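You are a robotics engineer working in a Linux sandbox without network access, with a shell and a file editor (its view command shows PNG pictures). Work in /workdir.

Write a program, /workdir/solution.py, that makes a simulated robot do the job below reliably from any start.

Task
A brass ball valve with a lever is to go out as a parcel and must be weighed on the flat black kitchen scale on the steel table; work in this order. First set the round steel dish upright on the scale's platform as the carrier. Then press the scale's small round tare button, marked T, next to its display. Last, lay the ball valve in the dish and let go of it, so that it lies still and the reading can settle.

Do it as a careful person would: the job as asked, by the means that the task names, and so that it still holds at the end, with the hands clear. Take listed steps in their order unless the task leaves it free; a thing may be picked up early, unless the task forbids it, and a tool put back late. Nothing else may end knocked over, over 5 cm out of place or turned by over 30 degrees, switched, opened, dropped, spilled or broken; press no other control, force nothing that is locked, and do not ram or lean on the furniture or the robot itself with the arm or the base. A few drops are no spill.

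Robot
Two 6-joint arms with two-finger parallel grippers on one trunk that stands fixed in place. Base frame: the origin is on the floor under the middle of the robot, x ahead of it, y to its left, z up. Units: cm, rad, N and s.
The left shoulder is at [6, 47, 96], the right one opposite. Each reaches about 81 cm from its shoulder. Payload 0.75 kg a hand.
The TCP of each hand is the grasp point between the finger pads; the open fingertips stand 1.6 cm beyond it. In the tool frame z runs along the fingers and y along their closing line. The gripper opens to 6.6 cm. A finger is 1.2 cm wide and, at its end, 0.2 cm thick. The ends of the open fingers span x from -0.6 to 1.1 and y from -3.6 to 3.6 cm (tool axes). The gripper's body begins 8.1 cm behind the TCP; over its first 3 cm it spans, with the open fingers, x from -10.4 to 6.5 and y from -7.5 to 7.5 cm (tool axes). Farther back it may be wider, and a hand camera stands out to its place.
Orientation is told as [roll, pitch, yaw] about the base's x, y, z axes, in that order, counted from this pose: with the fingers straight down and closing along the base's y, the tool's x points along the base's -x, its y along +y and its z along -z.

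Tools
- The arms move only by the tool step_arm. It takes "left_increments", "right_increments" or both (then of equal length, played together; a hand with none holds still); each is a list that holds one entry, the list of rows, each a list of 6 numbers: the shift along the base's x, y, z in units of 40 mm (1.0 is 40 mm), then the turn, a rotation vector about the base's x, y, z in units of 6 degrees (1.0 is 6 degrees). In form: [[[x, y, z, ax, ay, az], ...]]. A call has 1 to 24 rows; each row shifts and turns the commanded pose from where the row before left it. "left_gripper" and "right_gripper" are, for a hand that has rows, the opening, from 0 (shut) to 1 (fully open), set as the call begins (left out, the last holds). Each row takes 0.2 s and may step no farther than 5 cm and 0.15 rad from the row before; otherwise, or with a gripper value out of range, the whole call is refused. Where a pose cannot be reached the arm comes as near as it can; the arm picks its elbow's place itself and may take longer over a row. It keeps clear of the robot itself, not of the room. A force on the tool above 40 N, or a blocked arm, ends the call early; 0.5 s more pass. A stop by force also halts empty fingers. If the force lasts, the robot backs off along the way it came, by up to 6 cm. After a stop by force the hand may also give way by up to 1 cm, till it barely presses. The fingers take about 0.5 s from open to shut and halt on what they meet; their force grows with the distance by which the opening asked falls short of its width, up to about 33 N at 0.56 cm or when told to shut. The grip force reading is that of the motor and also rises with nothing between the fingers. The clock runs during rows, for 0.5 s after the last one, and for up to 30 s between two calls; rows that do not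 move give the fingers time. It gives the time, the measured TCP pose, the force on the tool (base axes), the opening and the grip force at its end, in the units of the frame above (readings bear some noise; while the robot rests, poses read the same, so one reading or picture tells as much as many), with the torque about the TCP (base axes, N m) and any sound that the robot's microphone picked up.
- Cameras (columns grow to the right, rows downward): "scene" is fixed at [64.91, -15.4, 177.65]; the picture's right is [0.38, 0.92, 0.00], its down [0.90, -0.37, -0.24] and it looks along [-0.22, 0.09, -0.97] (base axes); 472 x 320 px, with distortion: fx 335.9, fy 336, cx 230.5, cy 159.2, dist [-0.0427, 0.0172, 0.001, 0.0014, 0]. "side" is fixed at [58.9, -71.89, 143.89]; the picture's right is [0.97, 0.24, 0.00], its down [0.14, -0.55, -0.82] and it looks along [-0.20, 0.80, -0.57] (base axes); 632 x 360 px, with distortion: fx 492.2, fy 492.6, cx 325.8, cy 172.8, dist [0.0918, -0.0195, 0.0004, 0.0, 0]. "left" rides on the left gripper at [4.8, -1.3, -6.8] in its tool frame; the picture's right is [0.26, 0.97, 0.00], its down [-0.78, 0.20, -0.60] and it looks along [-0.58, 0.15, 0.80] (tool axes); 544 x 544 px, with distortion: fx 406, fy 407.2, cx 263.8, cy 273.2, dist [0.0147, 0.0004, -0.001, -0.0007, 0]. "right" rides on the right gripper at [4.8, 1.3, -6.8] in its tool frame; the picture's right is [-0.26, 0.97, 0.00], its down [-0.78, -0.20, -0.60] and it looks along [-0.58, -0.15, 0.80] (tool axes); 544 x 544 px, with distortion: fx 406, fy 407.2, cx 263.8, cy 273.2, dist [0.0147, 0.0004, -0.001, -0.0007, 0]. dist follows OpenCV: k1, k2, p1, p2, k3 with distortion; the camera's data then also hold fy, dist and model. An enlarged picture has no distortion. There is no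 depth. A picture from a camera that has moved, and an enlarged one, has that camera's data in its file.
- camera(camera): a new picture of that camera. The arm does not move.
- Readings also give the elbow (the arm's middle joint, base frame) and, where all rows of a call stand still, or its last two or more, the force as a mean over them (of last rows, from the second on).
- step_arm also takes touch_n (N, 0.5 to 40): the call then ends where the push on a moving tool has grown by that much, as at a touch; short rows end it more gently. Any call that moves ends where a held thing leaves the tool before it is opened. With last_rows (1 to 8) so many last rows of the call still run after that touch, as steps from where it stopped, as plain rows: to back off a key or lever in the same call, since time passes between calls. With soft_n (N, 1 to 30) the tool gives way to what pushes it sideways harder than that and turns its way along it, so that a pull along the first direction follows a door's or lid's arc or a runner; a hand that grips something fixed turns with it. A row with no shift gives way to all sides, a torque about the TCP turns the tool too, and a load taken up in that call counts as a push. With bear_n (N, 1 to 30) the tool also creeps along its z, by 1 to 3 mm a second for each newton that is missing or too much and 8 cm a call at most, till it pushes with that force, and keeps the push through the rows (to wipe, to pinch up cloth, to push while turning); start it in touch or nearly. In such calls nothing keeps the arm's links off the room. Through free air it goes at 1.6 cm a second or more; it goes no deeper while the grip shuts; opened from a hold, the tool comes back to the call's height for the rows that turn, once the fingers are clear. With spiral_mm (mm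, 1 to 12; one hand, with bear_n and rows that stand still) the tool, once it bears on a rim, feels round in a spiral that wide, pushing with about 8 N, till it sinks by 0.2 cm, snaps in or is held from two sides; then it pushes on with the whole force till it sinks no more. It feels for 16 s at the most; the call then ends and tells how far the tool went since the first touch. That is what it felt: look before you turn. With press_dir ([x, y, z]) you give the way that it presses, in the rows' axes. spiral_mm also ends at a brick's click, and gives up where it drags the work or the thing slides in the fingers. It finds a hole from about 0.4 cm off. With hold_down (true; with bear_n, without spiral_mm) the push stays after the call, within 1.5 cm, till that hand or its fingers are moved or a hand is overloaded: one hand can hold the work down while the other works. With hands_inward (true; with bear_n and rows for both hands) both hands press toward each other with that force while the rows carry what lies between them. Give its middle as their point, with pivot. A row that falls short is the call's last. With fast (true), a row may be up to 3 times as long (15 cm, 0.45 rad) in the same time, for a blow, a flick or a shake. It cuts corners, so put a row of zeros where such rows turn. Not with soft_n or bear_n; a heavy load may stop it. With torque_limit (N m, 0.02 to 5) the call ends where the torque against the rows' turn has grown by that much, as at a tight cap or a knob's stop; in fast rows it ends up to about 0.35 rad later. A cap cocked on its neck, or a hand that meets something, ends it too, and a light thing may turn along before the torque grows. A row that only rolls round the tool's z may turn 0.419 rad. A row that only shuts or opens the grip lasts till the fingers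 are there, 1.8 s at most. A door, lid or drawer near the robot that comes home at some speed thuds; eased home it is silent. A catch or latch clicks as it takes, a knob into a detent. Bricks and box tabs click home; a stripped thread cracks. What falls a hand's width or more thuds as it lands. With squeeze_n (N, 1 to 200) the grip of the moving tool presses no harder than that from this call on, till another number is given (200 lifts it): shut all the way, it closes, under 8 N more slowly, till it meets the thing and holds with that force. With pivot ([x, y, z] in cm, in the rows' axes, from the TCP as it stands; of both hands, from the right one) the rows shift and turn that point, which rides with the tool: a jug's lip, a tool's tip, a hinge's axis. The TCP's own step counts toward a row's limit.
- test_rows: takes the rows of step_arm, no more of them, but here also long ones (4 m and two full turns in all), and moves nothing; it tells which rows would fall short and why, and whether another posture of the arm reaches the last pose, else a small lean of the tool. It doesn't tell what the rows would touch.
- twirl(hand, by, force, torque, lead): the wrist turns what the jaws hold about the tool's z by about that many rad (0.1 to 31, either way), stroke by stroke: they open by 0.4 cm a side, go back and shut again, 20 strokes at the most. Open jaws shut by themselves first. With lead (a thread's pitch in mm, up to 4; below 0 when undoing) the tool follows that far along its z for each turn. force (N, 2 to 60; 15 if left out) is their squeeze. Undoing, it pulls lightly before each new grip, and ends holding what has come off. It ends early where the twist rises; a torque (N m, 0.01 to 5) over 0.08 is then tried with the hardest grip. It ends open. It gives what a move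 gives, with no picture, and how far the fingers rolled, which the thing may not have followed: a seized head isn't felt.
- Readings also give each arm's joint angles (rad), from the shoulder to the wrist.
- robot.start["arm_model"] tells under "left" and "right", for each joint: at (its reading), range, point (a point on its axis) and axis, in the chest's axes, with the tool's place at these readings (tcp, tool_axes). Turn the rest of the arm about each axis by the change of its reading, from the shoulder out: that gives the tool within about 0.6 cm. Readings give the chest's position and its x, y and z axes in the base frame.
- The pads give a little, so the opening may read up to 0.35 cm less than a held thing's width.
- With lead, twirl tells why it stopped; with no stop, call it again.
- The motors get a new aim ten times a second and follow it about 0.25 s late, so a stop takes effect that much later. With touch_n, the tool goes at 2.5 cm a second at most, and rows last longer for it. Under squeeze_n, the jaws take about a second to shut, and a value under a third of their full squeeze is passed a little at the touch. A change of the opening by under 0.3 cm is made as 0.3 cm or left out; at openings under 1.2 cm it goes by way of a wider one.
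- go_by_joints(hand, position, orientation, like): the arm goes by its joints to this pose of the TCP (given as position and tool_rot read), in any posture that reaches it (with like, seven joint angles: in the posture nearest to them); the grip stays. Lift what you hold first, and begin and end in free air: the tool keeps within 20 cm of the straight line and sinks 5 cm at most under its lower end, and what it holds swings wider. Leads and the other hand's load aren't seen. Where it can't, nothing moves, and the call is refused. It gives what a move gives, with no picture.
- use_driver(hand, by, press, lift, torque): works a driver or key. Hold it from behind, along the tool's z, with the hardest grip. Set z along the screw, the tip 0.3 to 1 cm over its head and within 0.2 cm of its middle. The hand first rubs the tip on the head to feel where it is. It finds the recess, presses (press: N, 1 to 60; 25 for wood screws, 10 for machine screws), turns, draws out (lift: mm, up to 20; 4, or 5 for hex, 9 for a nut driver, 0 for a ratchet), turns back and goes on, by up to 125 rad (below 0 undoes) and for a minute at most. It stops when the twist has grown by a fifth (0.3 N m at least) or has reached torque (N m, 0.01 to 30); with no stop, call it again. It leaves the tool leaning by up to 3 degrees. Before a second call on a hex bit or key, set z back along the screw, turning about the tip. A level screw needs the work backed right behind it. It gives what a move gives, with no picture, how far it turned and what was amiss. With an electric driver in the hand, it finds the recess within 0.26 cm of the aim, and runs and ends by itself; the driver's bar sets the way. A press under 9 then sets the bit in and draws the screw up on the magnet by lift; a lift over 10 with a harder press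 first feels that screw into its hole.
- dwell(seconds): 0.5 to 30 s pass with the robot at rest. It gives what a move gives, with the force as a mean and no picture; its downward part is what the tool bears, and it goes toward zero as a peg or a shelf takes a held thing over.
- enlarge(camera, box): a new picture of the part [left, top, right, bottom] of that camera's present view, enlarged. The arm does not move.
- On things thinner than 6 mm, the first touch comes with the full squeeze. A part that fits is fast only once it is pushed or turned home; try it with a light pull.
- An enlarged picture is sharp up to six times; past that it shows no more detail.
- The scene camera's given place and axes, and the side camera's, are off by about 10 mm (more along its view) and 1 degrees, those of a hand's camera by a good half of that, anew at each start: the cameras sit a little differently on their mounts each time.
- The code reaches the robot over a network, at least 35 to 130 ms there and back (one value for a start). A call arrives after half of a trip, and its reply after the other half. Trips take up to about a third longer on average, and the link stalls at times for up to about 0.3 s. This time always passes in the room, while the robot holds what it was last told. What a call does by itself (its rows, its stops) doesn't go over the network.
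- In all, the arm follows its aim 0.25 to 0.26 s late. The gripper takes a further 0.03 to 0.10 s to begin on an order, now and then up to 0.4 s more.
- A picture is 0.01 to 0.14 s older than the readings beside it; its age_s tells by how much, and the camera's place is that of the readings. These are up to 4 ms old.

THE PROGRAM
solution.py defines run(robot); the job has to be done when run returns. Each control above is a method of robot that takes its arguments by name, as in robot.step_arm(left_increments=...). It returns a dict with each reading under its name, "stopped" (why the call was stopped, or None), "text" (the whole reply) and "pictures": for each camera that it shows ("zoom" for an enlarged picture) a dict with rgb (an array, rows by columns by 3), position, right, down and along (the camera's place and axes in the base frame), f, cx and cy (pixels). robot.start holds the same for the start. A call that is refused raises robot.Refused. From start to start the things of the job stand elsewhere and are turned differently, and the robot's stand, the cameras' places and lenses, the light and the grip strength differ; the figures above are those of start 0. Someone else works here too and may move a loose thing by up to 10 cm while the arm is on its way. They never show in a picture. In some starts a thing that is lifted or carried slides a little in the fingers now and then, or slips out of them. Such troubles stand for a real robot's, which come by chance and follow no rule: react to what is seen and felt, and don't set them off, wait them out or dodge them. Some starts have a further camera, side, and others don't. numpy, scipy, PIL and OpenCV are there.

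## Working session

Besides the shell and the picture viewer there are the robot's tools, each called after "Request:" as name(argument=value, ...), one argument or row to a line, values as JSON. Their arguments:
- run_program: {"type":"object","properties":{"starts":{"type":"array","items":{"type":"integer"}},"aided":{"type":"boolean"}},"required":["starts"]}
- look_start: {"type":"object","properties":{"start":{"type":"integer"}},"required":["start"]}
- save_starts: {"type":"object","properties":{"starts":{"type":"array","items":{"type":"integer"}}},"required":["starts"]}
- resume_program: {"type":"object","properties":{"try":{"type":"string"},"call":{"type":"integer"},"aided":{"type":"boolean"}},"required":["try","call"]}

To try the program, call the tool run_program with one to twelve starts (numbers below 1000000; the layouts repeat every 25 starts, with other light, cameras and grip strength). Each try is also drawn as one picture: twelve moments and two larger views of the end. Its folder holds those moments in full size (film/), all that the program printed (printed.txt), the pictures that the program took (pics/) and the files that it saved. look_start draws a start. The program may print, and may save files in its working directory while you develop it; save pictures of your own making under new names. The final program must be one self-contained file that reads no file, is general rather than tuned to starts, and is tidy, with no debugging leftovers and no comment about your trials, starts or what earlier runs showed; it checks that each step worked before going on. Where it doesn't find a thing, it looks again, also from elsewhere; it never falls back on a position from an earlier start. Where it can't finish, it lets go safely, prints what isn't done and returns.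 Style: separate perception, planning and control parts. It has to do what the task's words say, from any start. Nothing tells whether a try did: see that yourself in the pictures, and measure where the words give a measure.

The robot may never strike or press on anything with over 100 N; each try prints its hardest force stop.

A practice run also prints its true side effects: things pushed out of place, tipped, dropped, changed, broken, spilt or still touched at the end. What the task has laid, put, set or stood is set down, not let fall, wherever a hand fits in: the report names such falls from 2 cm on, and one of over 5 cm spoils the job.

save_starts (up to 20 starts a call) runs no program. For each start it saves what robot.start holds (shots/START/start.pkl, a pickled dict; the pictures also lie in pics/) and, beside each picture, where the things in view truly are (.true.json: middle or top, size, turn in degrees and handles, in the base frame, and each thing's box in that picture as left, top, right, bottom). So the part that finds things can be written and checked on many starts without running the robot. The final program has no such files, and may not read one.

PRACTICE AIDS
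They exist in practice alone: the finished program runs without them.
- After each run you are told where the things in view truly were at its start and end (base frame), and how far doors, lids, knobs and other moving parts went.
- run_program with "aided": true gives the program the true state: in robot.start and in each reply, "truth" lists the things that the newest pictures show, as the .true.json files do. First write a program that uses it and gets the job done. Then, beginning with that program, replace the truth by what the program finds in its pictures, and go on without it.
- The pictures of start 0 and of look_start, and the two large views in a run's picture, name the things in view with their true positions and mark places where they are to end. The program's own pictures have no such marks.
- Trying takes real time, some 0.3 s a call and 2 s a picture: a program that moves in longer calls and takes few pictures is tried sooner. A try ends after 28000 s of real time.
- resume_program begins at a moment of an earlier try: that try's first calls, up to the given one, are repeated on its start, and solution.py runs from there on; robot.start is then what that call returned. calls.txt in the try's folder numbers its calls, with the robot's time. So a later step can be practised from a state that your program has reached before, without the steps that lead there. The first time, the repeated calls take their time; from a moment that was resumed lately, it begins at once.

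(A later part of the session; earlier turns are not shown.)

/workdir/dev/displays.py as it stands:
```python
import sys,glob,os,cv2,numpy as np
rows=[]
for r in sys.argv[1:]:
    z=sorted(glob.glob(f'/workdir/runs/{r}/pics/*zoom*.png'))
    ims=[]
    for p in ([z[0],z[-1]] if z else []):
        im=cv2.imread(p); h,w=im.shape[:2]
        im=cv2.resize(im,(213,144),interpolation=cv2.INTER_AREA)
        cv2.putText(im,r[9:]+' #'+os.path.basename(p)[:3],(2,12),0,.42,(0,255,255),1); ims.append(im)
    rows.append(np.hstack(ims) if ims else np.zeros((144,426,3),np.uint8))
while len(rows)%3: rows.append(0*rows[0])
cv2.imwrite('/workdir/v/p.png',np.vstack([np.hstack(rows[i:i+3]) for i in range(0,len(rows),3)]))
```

Request:
run_program(
  starts=[449,450,451,452,453,454,455,456,457,458,459,460],
)

```text
start 449: the program ran to its end; ended at 188 s after 113 calls; force stops 0; side effects: none; picture: runs/049_start449/film.png
truly, at the start (base frame, cm): steel parts dish middle [45.6, -23.8, 87.1], turned -82.0 degrees; kitchen scale pan top [53.8, 2.5, 86.8], turned -90.0 degrees; kitchen scale tare button middle [43.4, -3.0, 86.9], slid to -0.0 (shut 0.0, open 0.2); ball valve middle [71.8, -30.9, 87.2], turned -52.0 degrees; kitchen scale middle [52.0, 2.5, 85.9], turned -90.0 degrees; stirring rod middle [50.0, -56.5, 85.3], turned 4.0 degrees; ball valve lever middle [72.7, -32.1, 89.8], turned to 0.0 degrees (shut 90.0, open 0.0); washing-up liquid middle [72.0, -41.5, 96.2], turned -90.0 degrees; safety goggles middle [44.0, -68.0, 88.7], turned -70.0 degrees
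truly, at the end (base frame, cm): steel parts dish middle [53.9, 2.4, 88.9], turned -60.0 degrees; kitchen scale pan top [53.8, 2.5, 86.8], turned -90.0 degrees; kitchen scale tare button middle [43.4, -3.0, 86.9], slid to -0.0 (shut 0.0, open 0.2); ball valve middle [54.7, 3.1, 90.4], turned 40.0 degrees; stirring rod middle [50.0, -56.5, 85.3], turned 4.0 degrees; ball valve lever middle [55.8, 4.1, 93.0], turned to 0.0 degrees (shut 90.0, open 0.0); safety goggles middle [44.0, -68.0, 88.7], turned -70.0 degrees
truly, parts that move: kitchen scale tare button slides from 0 (shut) to 2 (open) mm: -0 at the start, -0 to 2 on the way, -0 at the end; ball valve lever turns from 90 (shut) to 0 (open) degrees: 0 at the start, 0 to 0 on the way, 0 at the end
Setback: the dish is not where it was seen
Done: the valve lies in the dish on the tared scale.

start 450: the program ran to its end; ended at 287 s after 165 calls; force stops 0; side effects: none; picture: runs/049_start450/film.png
truly, at the start (base frame, cm): steel parts dish middle [39.5, -23.2, 87.1], turned -26.0 degrees; kitchen scale pan top [53.8, 11.2, 86.8], turned -90.0 degrees; kitchen scale tare button middle [43.4, 5.7, 86.9], slid to -0.0 (shut 0.0, open 0.2); ball valve middle [70.8, -18.0, 87.2], turned -175.0 degrees; kitchen scale middle [52.0, 11.2, 85.9], turned -90.0 degrees; stirring rod middle [50.0, -36.5, 85.3], turned 4.0 degrees; safety goggles middle [44.0, -48.0, 88.7], turned -70.0 degrees; ball valve lever middle [69.3, -18.1, 89.8], turned to 0.0 degrees (shut 90.0, open 0.0)
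truly, at the end (base frame, cm): steel parts dish middle [53.6, 10.7, 88.9], turned 0.0 degrees; kitchen scale pan top [53.8, 11.2, 86.8], turned -90.0 degrees; kitchen scale tare button middle [43.4, 5.7, 86.9], slid to -0.0 (shut 0.0, open 0.2); ball valve middle [53.9, 10.6, 90.4], turned -40.0 degrees; safety goggles middle [44.0, -48.0, 88.7], turned -70.0 degrees; stirring rod middle [50.0, -36.5, 85.3], turned 4.0 degrees; ball valve lever middle [55.0, 9.6, 93.0], turned to 0.0 degrees (shut 90.0, open 0.0); kitchen scale middle [52.0, 11.2, 85.9], turned -90.0 degrees; lab beaker middle [59.8, -50.0, 89.7], turned 0.0 degrees
truly, parts that move: kitchen scale tare button slides from 0 (shut) to 2 (open) mm: -0 at the start, -0 to 2 on the way, -0 at the end; ball valve lever turns from 90 (shut) to 0 (open) degrees: 0 at the start, 0 to 0 on the way, 0 at the end
Setback: the dish is not where it was seen
Done: the valve lies in the dish on the tared scale.

start 451: the program ran to its end; ended at 244 s after 142 calls; force stops 0; side effects: none; picture: runs/049_start451/film.png
truly, at the start (base frame, cm): steel parts dish middle [40.8, -11.1, 87.1], turned 55.0 degrees; kitchen scale pan top [53.8, 13.4, 86.8], turned -90.0 degrees; kitchen scale tare button middle [43.4, 7.9, 86.9], slid to -0.0 (shut 0.0, open 0.2); ball valve middle [65.5, -14.4, 87.2], turned 15.0 degrees; kitchen scale middle [52.0, 13.4, 85.9], turned -90.0 degrees; ball valve lever middle [66.9, -14.0, 89.8], turned to 0.0 degrees (shut 90.0, open 0.0); stirring rod middle [50.0, -46.5, 85.3], turned 4.0 degrees; washing-up liquid middle [72.0, -30.6, 96.2], turned -90.0 degrees; safety goggles middle [44.0, -58.0, 88.7], turned -70.0 degrees
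truly, at the end (base frame, cm): steel parts dish middle [54.0, 13.5, 88.9], turned 75.0 degrees; kitchen scale pan top [53.8, 13.4, 86.8], turned -90.0 degrees; kitchen scale tare button middle [43.4, 7.9, 86.9], slid to -0.0 (shut 0.0, open 0.2); ball valve middle [55.3, 13.4, 90.4], turned 0.0 degrees; stirring rod middle [50.0, -46.5, 85.3], turned 4.0 degrees; safety goggles middle [44.0, -58.0, 88.7], turned -70.0 degrees; ball valve lever middle [56.8, 13.4, 93.0], turned to 0.0 degrees (shut 90.0, open 0.0); kitchen scale middle [52.0, 13.4, 85.9], turned -90.0 degrees
truly, parts that move: kitchen scale tare button slides from 0 (shut) to 2 (open) mm: -0 at the start, -0 to 2 on the way, -0 at the end; ball valve lever turns from 90 (shut) to 0 (open) degrees: 0 at the start, 0 to 0 on the way, 0 at the end
Setback: the right arm was held up: stopped in row 6 (right hand): the held thing left the tool; the commanded pose is now the measured one
Done: the valve lies in the dish on the tared scale.

start 452: the program ran to its end; ended at 224 s after 130 calls; force stops 0; side effects: none; picture: runs/049_start452/film.png
truly, at the start (base frame, cm): steel parts dish middle [38.7, -8.0, 87.1], turned -115.0 degrees; kitchen scale pan top [53.8, 23.4, 86.8], turned -90.0 degrees; kitchen scale tare button middle [43.4, 17.9, 86.9], slid to -0.0 (shut 0.0, open 0.2); ball valve middle [61.6, 7.3, 87.2], turned -44.0 degrees; kitchen scale middle [52.0, 23.4, 85.9], turned -90.0 degrees; ball valve lever middle [62.7, 6.3, 89.8], turned to 0.0 degrees (shut 90.0, open 0.0)
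truly, at the end (base frame, cm): steel parts dish middle [53.4, 22.8, 88.9], turned -94.0 degrees; kitchen scale pan top [53.8, 23.4, 86.8], turned -90.0 degrees; kitchen scale tare button middle [43.4, 17.9, 86.9], slid to -0.0 (shut 0.0, open 0.2); ball valve middle [54.5, 22.6, 89.8], turned 11.0 degrees; safety goggles middle [44.0, -53.0, 88.7], turned -70.0 degrees; stirring rod middle [50.0, -41.5, 85.3], turned 4.0 degrees; kitchen scale middle [52.0, 23.4, 85.9], turned -90.0 degrees; ball valve lever middle [56.5, 20.5, 89.1], turned to 0.0 degrees (shut 90.0, open 0.0); lab beaker middle [59.8, -55.0, 89.7], turned 0.0 degrees
truly, parts that move: kitchen scale tare button slides from 0 (shut) to 2 (open) mm: -0 at the start, -0 to 2 on the way, -0 at the end; ball valve lever turns from 90 (shut) to 0 (open) degrees: 0 at the start, 0 to 0 on the way, 0 at the end
Setback: the left arm was held up: stopped in row 6 (left hand): the held thing left the tool; the commanded pose is now the measured one
Done: the valve lies in the dish on the tared scale.

start 453: the program ran to its end; ended at 254 s after 154 calls; force stops 0; side effects: none; picture: runs/049_start453/film.png
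truly, at the start (base frame, cm): steel parts dish middle [41.3, -21.8, 87.1], turned -22.0 degrees; kitchen scale pan top [58.8, 8.0, 86.8], turned -90.0 degrees; kitchen scale tare button middle [48.4, 2.5, 86.9], slid to -0.0 (shut 0.0, open 0.2); ball valve middle [75.0, -17.4, 87.2], turned 46.0 degrees; stirring rod middle [50.0, -46.5, 85.3], turned 4.0 degrees; kitchen scale middle [57.0, 8.0, 85.9], turned -90.0 degrees; safety goggles middle [44.0, -58.0, 88.7], turned -70.0 degrees; ball valve lever middle [76.0, -16.3, 89.8], turned to 0.0 degrees (shut 90.0, open 0.0); washing-up liquid middle [77.0, -36.0, 96.2], turned -90.0 degrees
truly, at the end (base frame, cm): steel parts dish middle [59.0, 8.1, 88.9], turned -2.0 degrees; kitchen scale pan top [58.8, 8.0, 86.8], turned -90.0 degrees; kitchen scale tare button middle [48.4, 2.5, 86.9], slid to -0.0 (shut 0.0, open 0.2); ball valve middle [60.2, 7.5, 90.4], turned -20.0 degrees; stirring rod middle [50.0, -46.5, 85.3], turned 4.0 degrees; safety goggles middle [44.0, -58.0, 88.7], turned -70.0 degrees; kitchen scale middle [57.0, 8.0, 85.9], turned -90.0 degrees
truly, parts that move: kitchen scale tare button slides from 0 (shut) to 2 (open) mm: -0 at the start, -0 to 2 on the way, -0 at the end; ball valve lever turns from 90 (shut) to 0 (open) degrees: 0 at the start, 0 to 0 on the way, 0 at the end
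Done: the valve lies in the dish on the tared scale.

start 454: the program ran to its end; ended at 282 s after 157 calls; force stops 0; side effects: none; picture: runs/049_start454/film.png
truly, at the start (base frame, cm): steel parts dish middle [41.6, -22.7, 87.1], turned -38.0 degrees; kitchen scale pan top [53.8, 11.2, 86.8], turned -90.0 degrees; kitchen scale tare button middle [43.4, 5.7, 86.9], slid to -0.0 (shut 0.0, open 0.2); ball valve middle [58.4, -30.0, 87.2], turned -1.0 degrees; stirring rod middle [50.0, -36.5, 85.3], turned 4.0 degrees; safety goggles middle [44.0, -48.0, 88.7], turned -70.0 degrees; ball valve lever middle [59.9, -30.0, 89.8], turned to 0.0 degrees (shut 90.0, open 0.0); kitchen scale middle [52.0, 11.2, 85.9], turned -90.0 degrees; lab beaker middle [59.8, -50.0, 89.7], turned 0.0 degrees; washing-up liquid middle [72.0, -32.8, 96.2], turned -90.0 degrees; copper elbow middle [46.0, -70.0, 86.2], turned -160.0 degrees; measuring jug middle [76.5, -45.0, 92.2], turned 0.0 degrees
truly, at the end (base frame, cm): steel parts dish middle [53.8, 11.3, 88.9], turned -3.0 degrees; kitchen scale pan top [53.8, 11.2, 86.8], turned -90.0 degrees; kitchen scale tare button middle [43.4, 5.7, 86.9], slid to -0.0 (shut 0.0, open 0.2); ball valve middle [55.0, 10.8, 90.4], turned -19.0 degrees; safety goggles middle [44.0, -48.0, 88.7], turned -70.0 degrees; stirring rod middle [50.0, -36.5, 85.3], turned 4.0 degrees; ball valve lever middle [56.4, 10.4, 93.0], turned to 0.0 degrees (shut 90.0, open 0.0); kitchen scale middle [52.0, 11.2, 85.9], turned -90.0 degrees; lab beaker middle [59.8, -50.0, 89.7], turned 0.0 degrees
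truly, parts that move: kitchen scale tare button slides from 0 (shut) to 2 (open) mm: -0 at the start, -0 to 2 on the way, -0 at the end; ball valve lever turns from 90 (shut) to 0 (open) degrees: 0 at the start, 0 to 0 on the way, 0 at the end
Setback: the dish is not where it was seen
Done: the valve lies in the dish on the tared scale.

start 455: the program ran to its end; ended at 279 s after 157 calls; force stops 0; side effects: none; picture: runs/049_start455/film.png
truly, at the start (base frame, cm): steel parts dish middle [38.1, -20.4, 87.1], turned 18.0 degrees; kitchen scale pan top [49.8, 13.0, 86.8], turned -90.0 degrees; kitchen scale tare button middle [39.4, 7.5, 86.9], slid to -0.0 (shut 0.0, open 0.2); ball valve middle [61.4, -9.7, 87.2], turned -156.0 degrees; kitchen scale middle [48.0, 13.0, 85.9], turned -90.0 degrees; ball valve lever middle [60.0, -10.3, 89.8], turned to 0.0 degrees (shut 90.0, open 0.0); stirring rod middle [50.0, -41.5, 85.3], turned 4.0 degrees; washing-up liquid middle [68.0, -31.0, 96.2], turned -90.0 degrees; safety goggles middle [44.0, -53.0, 88.7], turned -70.0 degrees
truly, at the end (base frame, cm): steel parts dish middle [50.0, 12.9, 88.9], turned 76.0 degrees; kitchen scale pan top [49.8, 13.0, 86.8], turned -90.0 degrees; kitchen scale tare button middle [39.4, 7.5, 86.9], slid to -0.0 (shut 0.0, open 0.2); ball valve middle [50.0, 12.5, 90.4], turned -40.0 degrees; safety goggles middle [44.0, -53.0, 88.7], turned -70.0 degrees; stirring rod middle [50.0, -41.5, 85.3], turned 4.0 degrees; ball valve lever middle [51.2, 11.5, 93.0], turned to 0.0 degrees (shut 90.0, open 0.0); kitchen scale middle [48.0, 13.0, 85.9], turned -90.0 degrees; washing-up liquid middle [68.0, -31.0, 96.2], turned -90.0 degrees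; lab beaker middle [59.8, -55.0, 89.7], turned 0.0 degrees
truly, parts that move: kitchen scale tare button slides from 0 (shut) to 2 (open) mm: -0 at the start, -0 to 2 on the way, -0 at the end; ball valve lever turns from 90 (shut) to 0 (open) degrees: 0 at the start, 0 to 0 on the way, 0 at the end
Setback: the dish is not where it was seen
Done: the valve lies in the dish on the tared scale.

start 456: the program ran to its end; ended at 202 s after 124 calls; force stops 0; side effects: none; picture: runs/049_start456/film.png
truly, at the start (base frame, cm): steel parts dish middle [48.3, -4.9, 87.1], turned 131.0 degrees; kitchen scale pan top [53.8, 15.6, 86.8], turned -90.0 degrees; kitchen scale tare button middle [43.4, 10.1, 86.9], slid to -0.0 (shut 0.0, open 0.2); ball valve middle [66.3, -13.3, 87.2], turned -120.0 degrees; kitchen scale middle [52.0, 15.6, 85.9], turned -90.0 degrees; ball valve lever middle [65.6, -14.6, 89.8], turned to 0.0 degrees (shut 90.0, open 0.0)
truly, at the end (base frame, cm): steel parts dish middle [53.1, 15.0, 88.9], turned 150.0 degrees; kitchen scale pan top [53.8, 15.6, 86.8], turned -90.0 degrees; kitchen scale tare button middle [43.4, 10.1, 86.9], slid to -0.0 (shut 0.0, open 0.2); ball valve middle [53.7, 14.2, 90.4], turned -52.0 degrees; stirring rod middle [50.0, -46.5, 85.3], turned 4.0 degrees; safety goggles middle [44.0, -58.0, 88.7], turned -70.0 degrees; ball valve lever middle [54.6, 13.0, 93.0], turned to 0.0 degrees (shut 90.0, open 0.0); kitchen scale middle [52.0, 15.6, 85.9], turned -90.0 degrees
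truly, parts that move: kitchen scale tare button slides from 0 (shut) to 2 (open) mm: -0 at the start, -0 to 2 on the way, -0 at the end; ball valve lever turns from 90 (shut) to 0 (open) degrees: 0 at the start, 0 to 0 on the way, 0 at the end
Done: the valve lies in the dish on the tared scale.

start 457: the program ran to its end; ended at 283 s after 161 calls; force stops 0; side effects: none; picture: runs/049_start457/film.png
truly, at the start (base frame, cm): steel parts dish middle [43.7, -15.1, 87.1], turned -55.0 degrees; kitchen scale pan top [53.8, 8.9, 86.8], turned -90.0 degrees; kitchen scale tare button middle [43.4, 3.4, 86.9], slid to -0.0 (shut 0.0, open 0.2); ball valve middle [67.8, -7.7, 87.2], turned 125.0 degrees; kitchen scale middle [52.0, 8.9, 85.9], turned -90.0 degrees; ball valve lever middle [66.9, -6.5, 89.8], turned to 0.0 degrees (shut 90.0, open 0.0)
truly, at the end (base frame, cm): steel parts dish middle [53.4, 8.7, 88.9], turned -54.0 degrees; kitchen scale pan top [53.8, 8.9, 86.8], turned -90.0 degrees; kitchen scale tare button middle [43.4, 3.4, 86.9], slid to -0.0 (shut 0.0, open 0.2); ball valve middle [54.5, 8.4, 90.4], turned -11.0 degrees; ball valve lever middle [55.9, 8.1, 93.0], turned to 0.0 degrees (shut 90.0, open 0.0); stirring rod middle [50.0, -56.5, 85.3], turned 4.0 degrees; kitchen scale middle [52.0, 8.9, 85.9], turned -90.0 degrees; safety goggles middle [44.0, -68.0, 88.7], turned -70.0 degrees
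truly, parts that move: kitchen scale tare button slides from 0 (shut) to 2 (open) mm: -0 at the start, -0 to 2 on the way, -0 at the end; ball valve lever turns from 90 (shut) to 0 (open) degrees: 0 at the start, 0 to 0 on the way, 0 at the end
Done: the valve lies in the dish on the tared scale.

start 458: the program ran to its end; ended at 243 s after 127 calls; force stops 0; side effects: none; picture: runs/049_start458/film.png
truly, at the start (base frame, cm): steel parts dish middle [37.5, -25.8, 87.1], turned 98.0 degrees; kitchen scale pan top [50.1, 8.0, 86.8], turned -90.0 degrees; kitchen scale tare button middle [39.7, 2.5, 86.9], slid to -0.0 (shut 0.0, open 0.2); ball valve middle [65.7, -12.1, 87.2], turned 27.0 degrees; kitchen scale middle [48.3, 8.0, 85.9], turned -90.0 degrees; stirring rod middle [50.0, -46.5, 85.3], turned 4.0 degrees; safety goggles middle [44.0, -58.0, 88.7], turned -70.0 degrees; washing-up liquid middle [68.3, -36.0, 96.2], turned -90.0 degrees; lab beaker middle [59.8, -60.0, 89.7], turned 0.0 degrees; ball valve lever middle [67.0, -11.4, 89.8], turned to 0.0 degrees (shut 90.0, open 0.0)
truly, at the end (base frame, cm): steel parts dish middle [50.3, 8.1, 88.9], turned -161.0 degrees; kitchen scale pan top [50.1, 8.0, 86.8], turned -90.0 degrees; kitchen scale tare button middle [39.7, 2.5, 86.9], slid to -0.0 (shut 0.0, open 0.2); ball valve middle [50.8, 9.0, 90.4], turned 51.0 degrees; stirring rod middle [50.0, -46.5, 85.3], turned 4.0 degrees; safety goggles middle [44.0, -58.0, 88.7], turned -70.0 degrees; ball valve lever middle [51.7, 10.2, 93.0], turned to 0.0 degrees (shut 90.0, open 0.0); kitchen scale middle [48.3, 8.0, 85.9], turned -90.0 degrees; washing-up liquid middle [68.3, -36.0, 96.2], turned -90.0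 degrees
truly, parts that move: kitchen scale tare button slides from 0 (shut) to 2 (open) mm: -0 at the start, -0 to 2 on the way, -0 at the end; ball valve lever turns from 90 (shut) to 0 (open) degrees: 0 at the start, 0 to 0 on the way, 0 at the end
Setback: the right arm was held up: stopped in row 6 (right hand): the held thing left the tool; the commanded pose is now the measured one
Setback: the right arm was held up: stopped in row 9 (right hand): the held thing left the tool; the commanded pose is now the measured one
Done: the valve lies in the dish on the tared scale.

start 459: the program ran to its end; ended at 250 s after 149 calls; force stops 0; side effects: none; picture: runs/049_start459/film.png
truly, at the start (base frame, cm): steel parts dish middle [49.0, -17.3, 87.1], turned -138.0 degrees; kitchen scale pan top [53.8, 8.0, 86.8], turned -90.0 degrees; kitchen scale tare button middle [43.4, 2.5, 86.9], slid to -0.0 (shut 0.0, open 0.2); ball valve middle [71.2, -18.6, 87.2], turned -136.0 degrees; kitchen scale middle [52.0, 8.0, 85.9], turned -90.0 degrees; ball valve lever middle [70.1, -19.6, 89.8], turned to 0.0 degrees (shut 90.0, open 0.0); washing-up liquid middle [72.0, -36.0, 96.2], turned -90.0 degrees; stirring rod middle [50.0, -56.5, 85.3], turned 4.0 degrees
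truly, at the end (base frame, cm): steel parts dish middle [53.9, 7.8, 88.9], turned -119.0 degrees; kitchen scale pan top [53.8, 8.0, 86.8], turned -90.0 degrees; kitchen scale tare button middle [43.4, 2.5, 86.9], slid to -0.0 (shut 0.0, open 0.2); ball valve middle [54.6, 7.3, 90.4], turned -40.0 degrees; stirring rod middle [50.0, -56.5, 85.3], turned 4.0 degrees; ball valve lever middle [55.8, 6.3, 93.0], turned to 0.0 degrees (shut 90.0, open 0.0); kitchen scale middle [52.0, 8.0, 85.9], turned -90.0 degrees; safety goggles middle [44.0, -68.0, 88.7], turned -70.0 degrees
truly, parts that move: kitchen scale tare button slides from 0 (shut) to 2 (open) mm: -0 at the start, -0 to 2 on the way, -0 at the end; ball valve lever turns from 90 (shut) to 0 (open) degrees: 0 at the start, 0 to 0 on the way, 0 at the end
Done: the valve lies in the dish on the tared scale.

start 460: the program ran to its end; ended at 220 s after 123 calls; force stops 0; side effects: none; picture: runs/049_start460/film.png
truly, at the start (base frame, cm): steel parts dish middle [44.1, 0.9, 87.1], turned -97.0 degrees; kitchen scale pan top [58.8, 21.7, 86.8], turned -90.0 degrees; kitchen scale tare button middle [48.4, 16.2, 86.9], slid to -0.0 (shut 0.0, open 0.2); ball valve middle [53.2, -12.4, 87.2], turned 29.0 degrees; ball valve lever middle [54.5, -11.7, 89.8], turned to 0.0 degrees (shut 90.0, open 0.0); kitchen scale middle [57.0, 21.7, 85.9], turned -90.0 degrees
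truly, at the end (base frame, cm): steel parts dish middle [58.8, 21.5, 88.9], turned -71.0 degrees; kitchen scale pan top [58.8, 21.7, 86.8], turned -90.0 degrees; kitchen scale tare button middle [48.4, 16.2, 86.9], slid to -0.0 (shut 0.0, open 0.2); ball valve middle [59.0, 21.4, 90.4], turned -2.0 degrees; safety goggles middle [49.0, -53.0, 88.7], turned -70.0 degrees; stirring rod middle [55.0, -41.5, 85.3], turned 4.0 degrees; ball valve lever middle [60.5, 21.3, 93.0], turned to 0.0 degrees (shut 90.0, open 0.0); kitchen scale middle [57.0, 21.7, 85.9], turned -90.0 degrees
truly, parts that move: kitchen scale tare button slides from 0 (shut) to 2 (open) mm: -0 at the start, -0 to 2 on the way, -0 at the end; ball valve lever turns from 90 (shut) to 0 (open) degrees: 0 at the start, 0 to 0 on the way, 0 at the end
Setback: the valve is not where it was seen
Done: the valve lies in the dish on the tared scale.
```

```bash
cd /workdir; python dev/displays.py $(cd runs; ls -d 049_*); for s in 451 452 458; do echo == $s; grep -n "left the tool" runs/049_start$s/calls.txt | cut -c1-260; done; head -5 runs/049_start452/calls.txt | cut -c1-250
```

```text
== 451
== 452
== 458
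1 2.2 s step_arm
2 5.2 s step_arm
3 5.3 s camera
4 11.2 s camera
5 12.2 s camera
```

View /workdir/v/p.png

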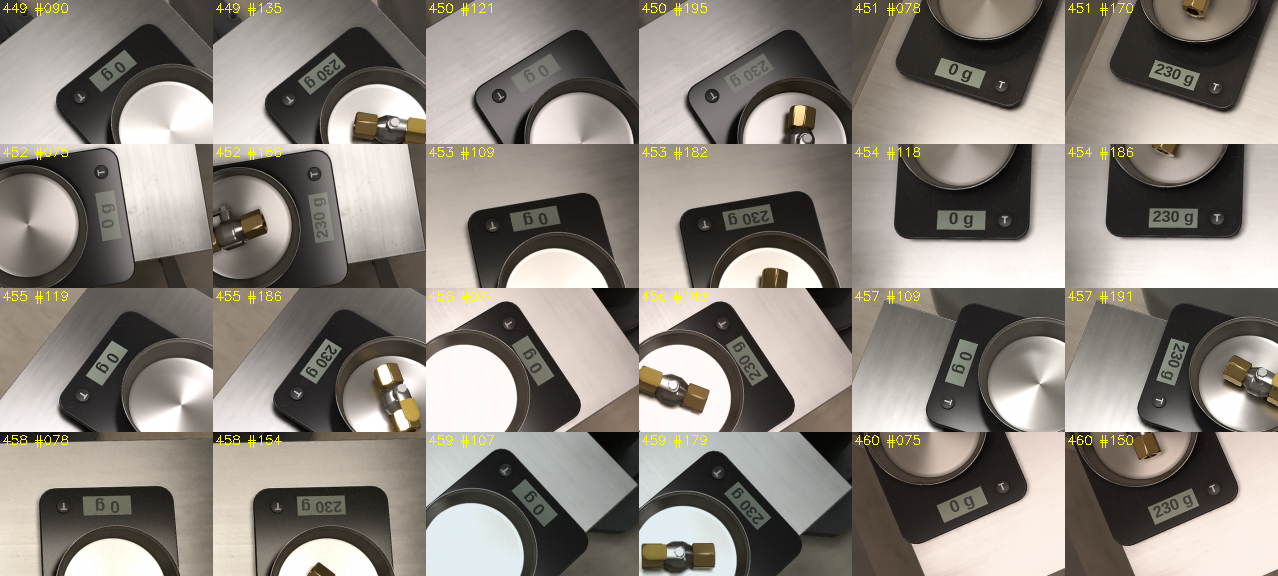

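View /workdir/runs/049_start452/film.png

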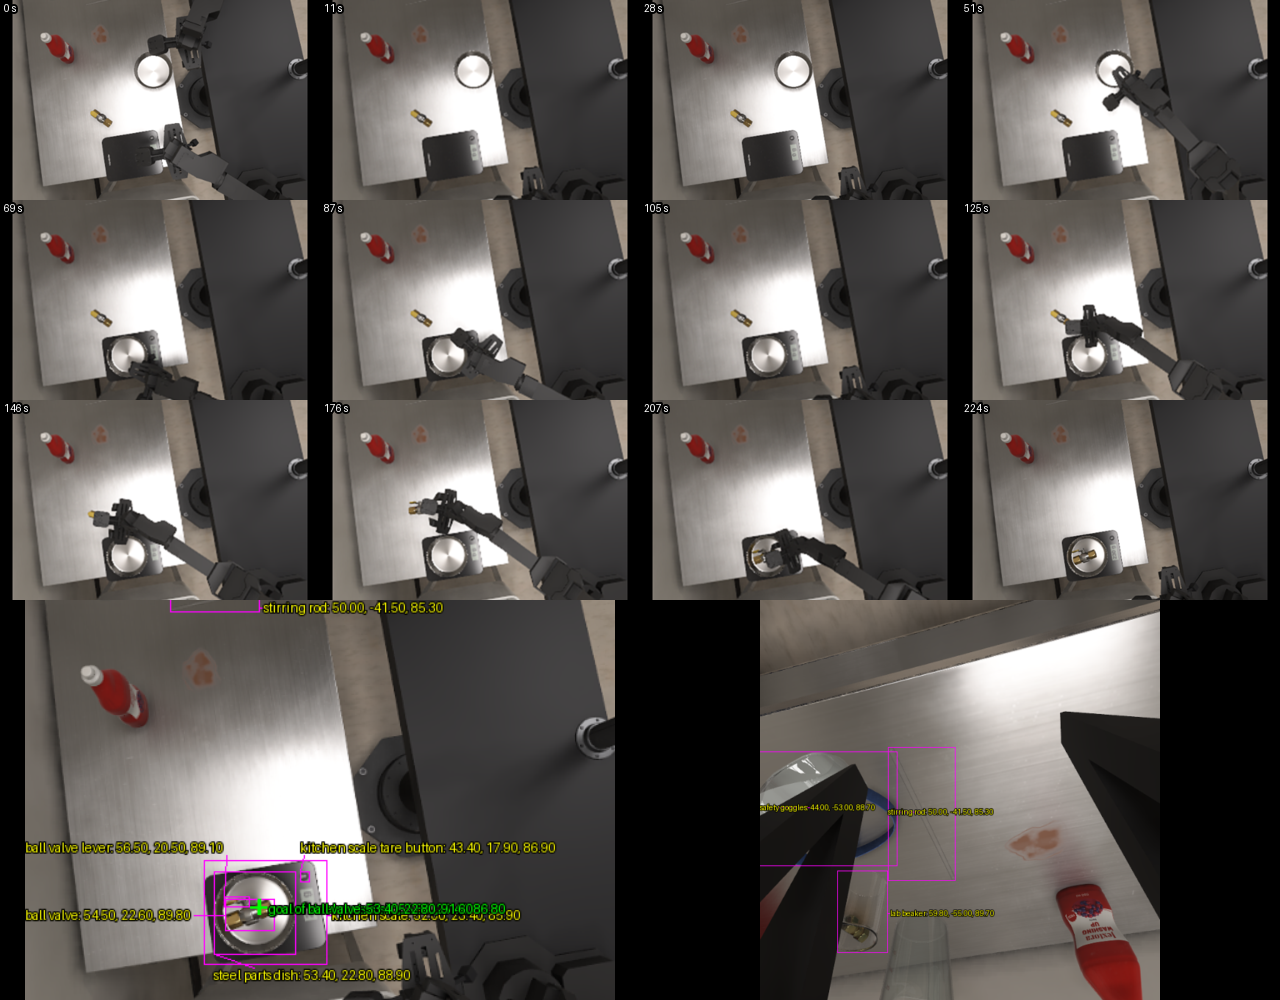

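```bash
cd /workdir; python - <<'EOF'
import cv2,numpy as np
ims=[cv2.imread(f'runs/049_start{s}/film.png')[:600] for s in (451,458)]
cv2.imwrite('v/q.png',np.vstack(ims))
EOF
```

```text
(no output)
```

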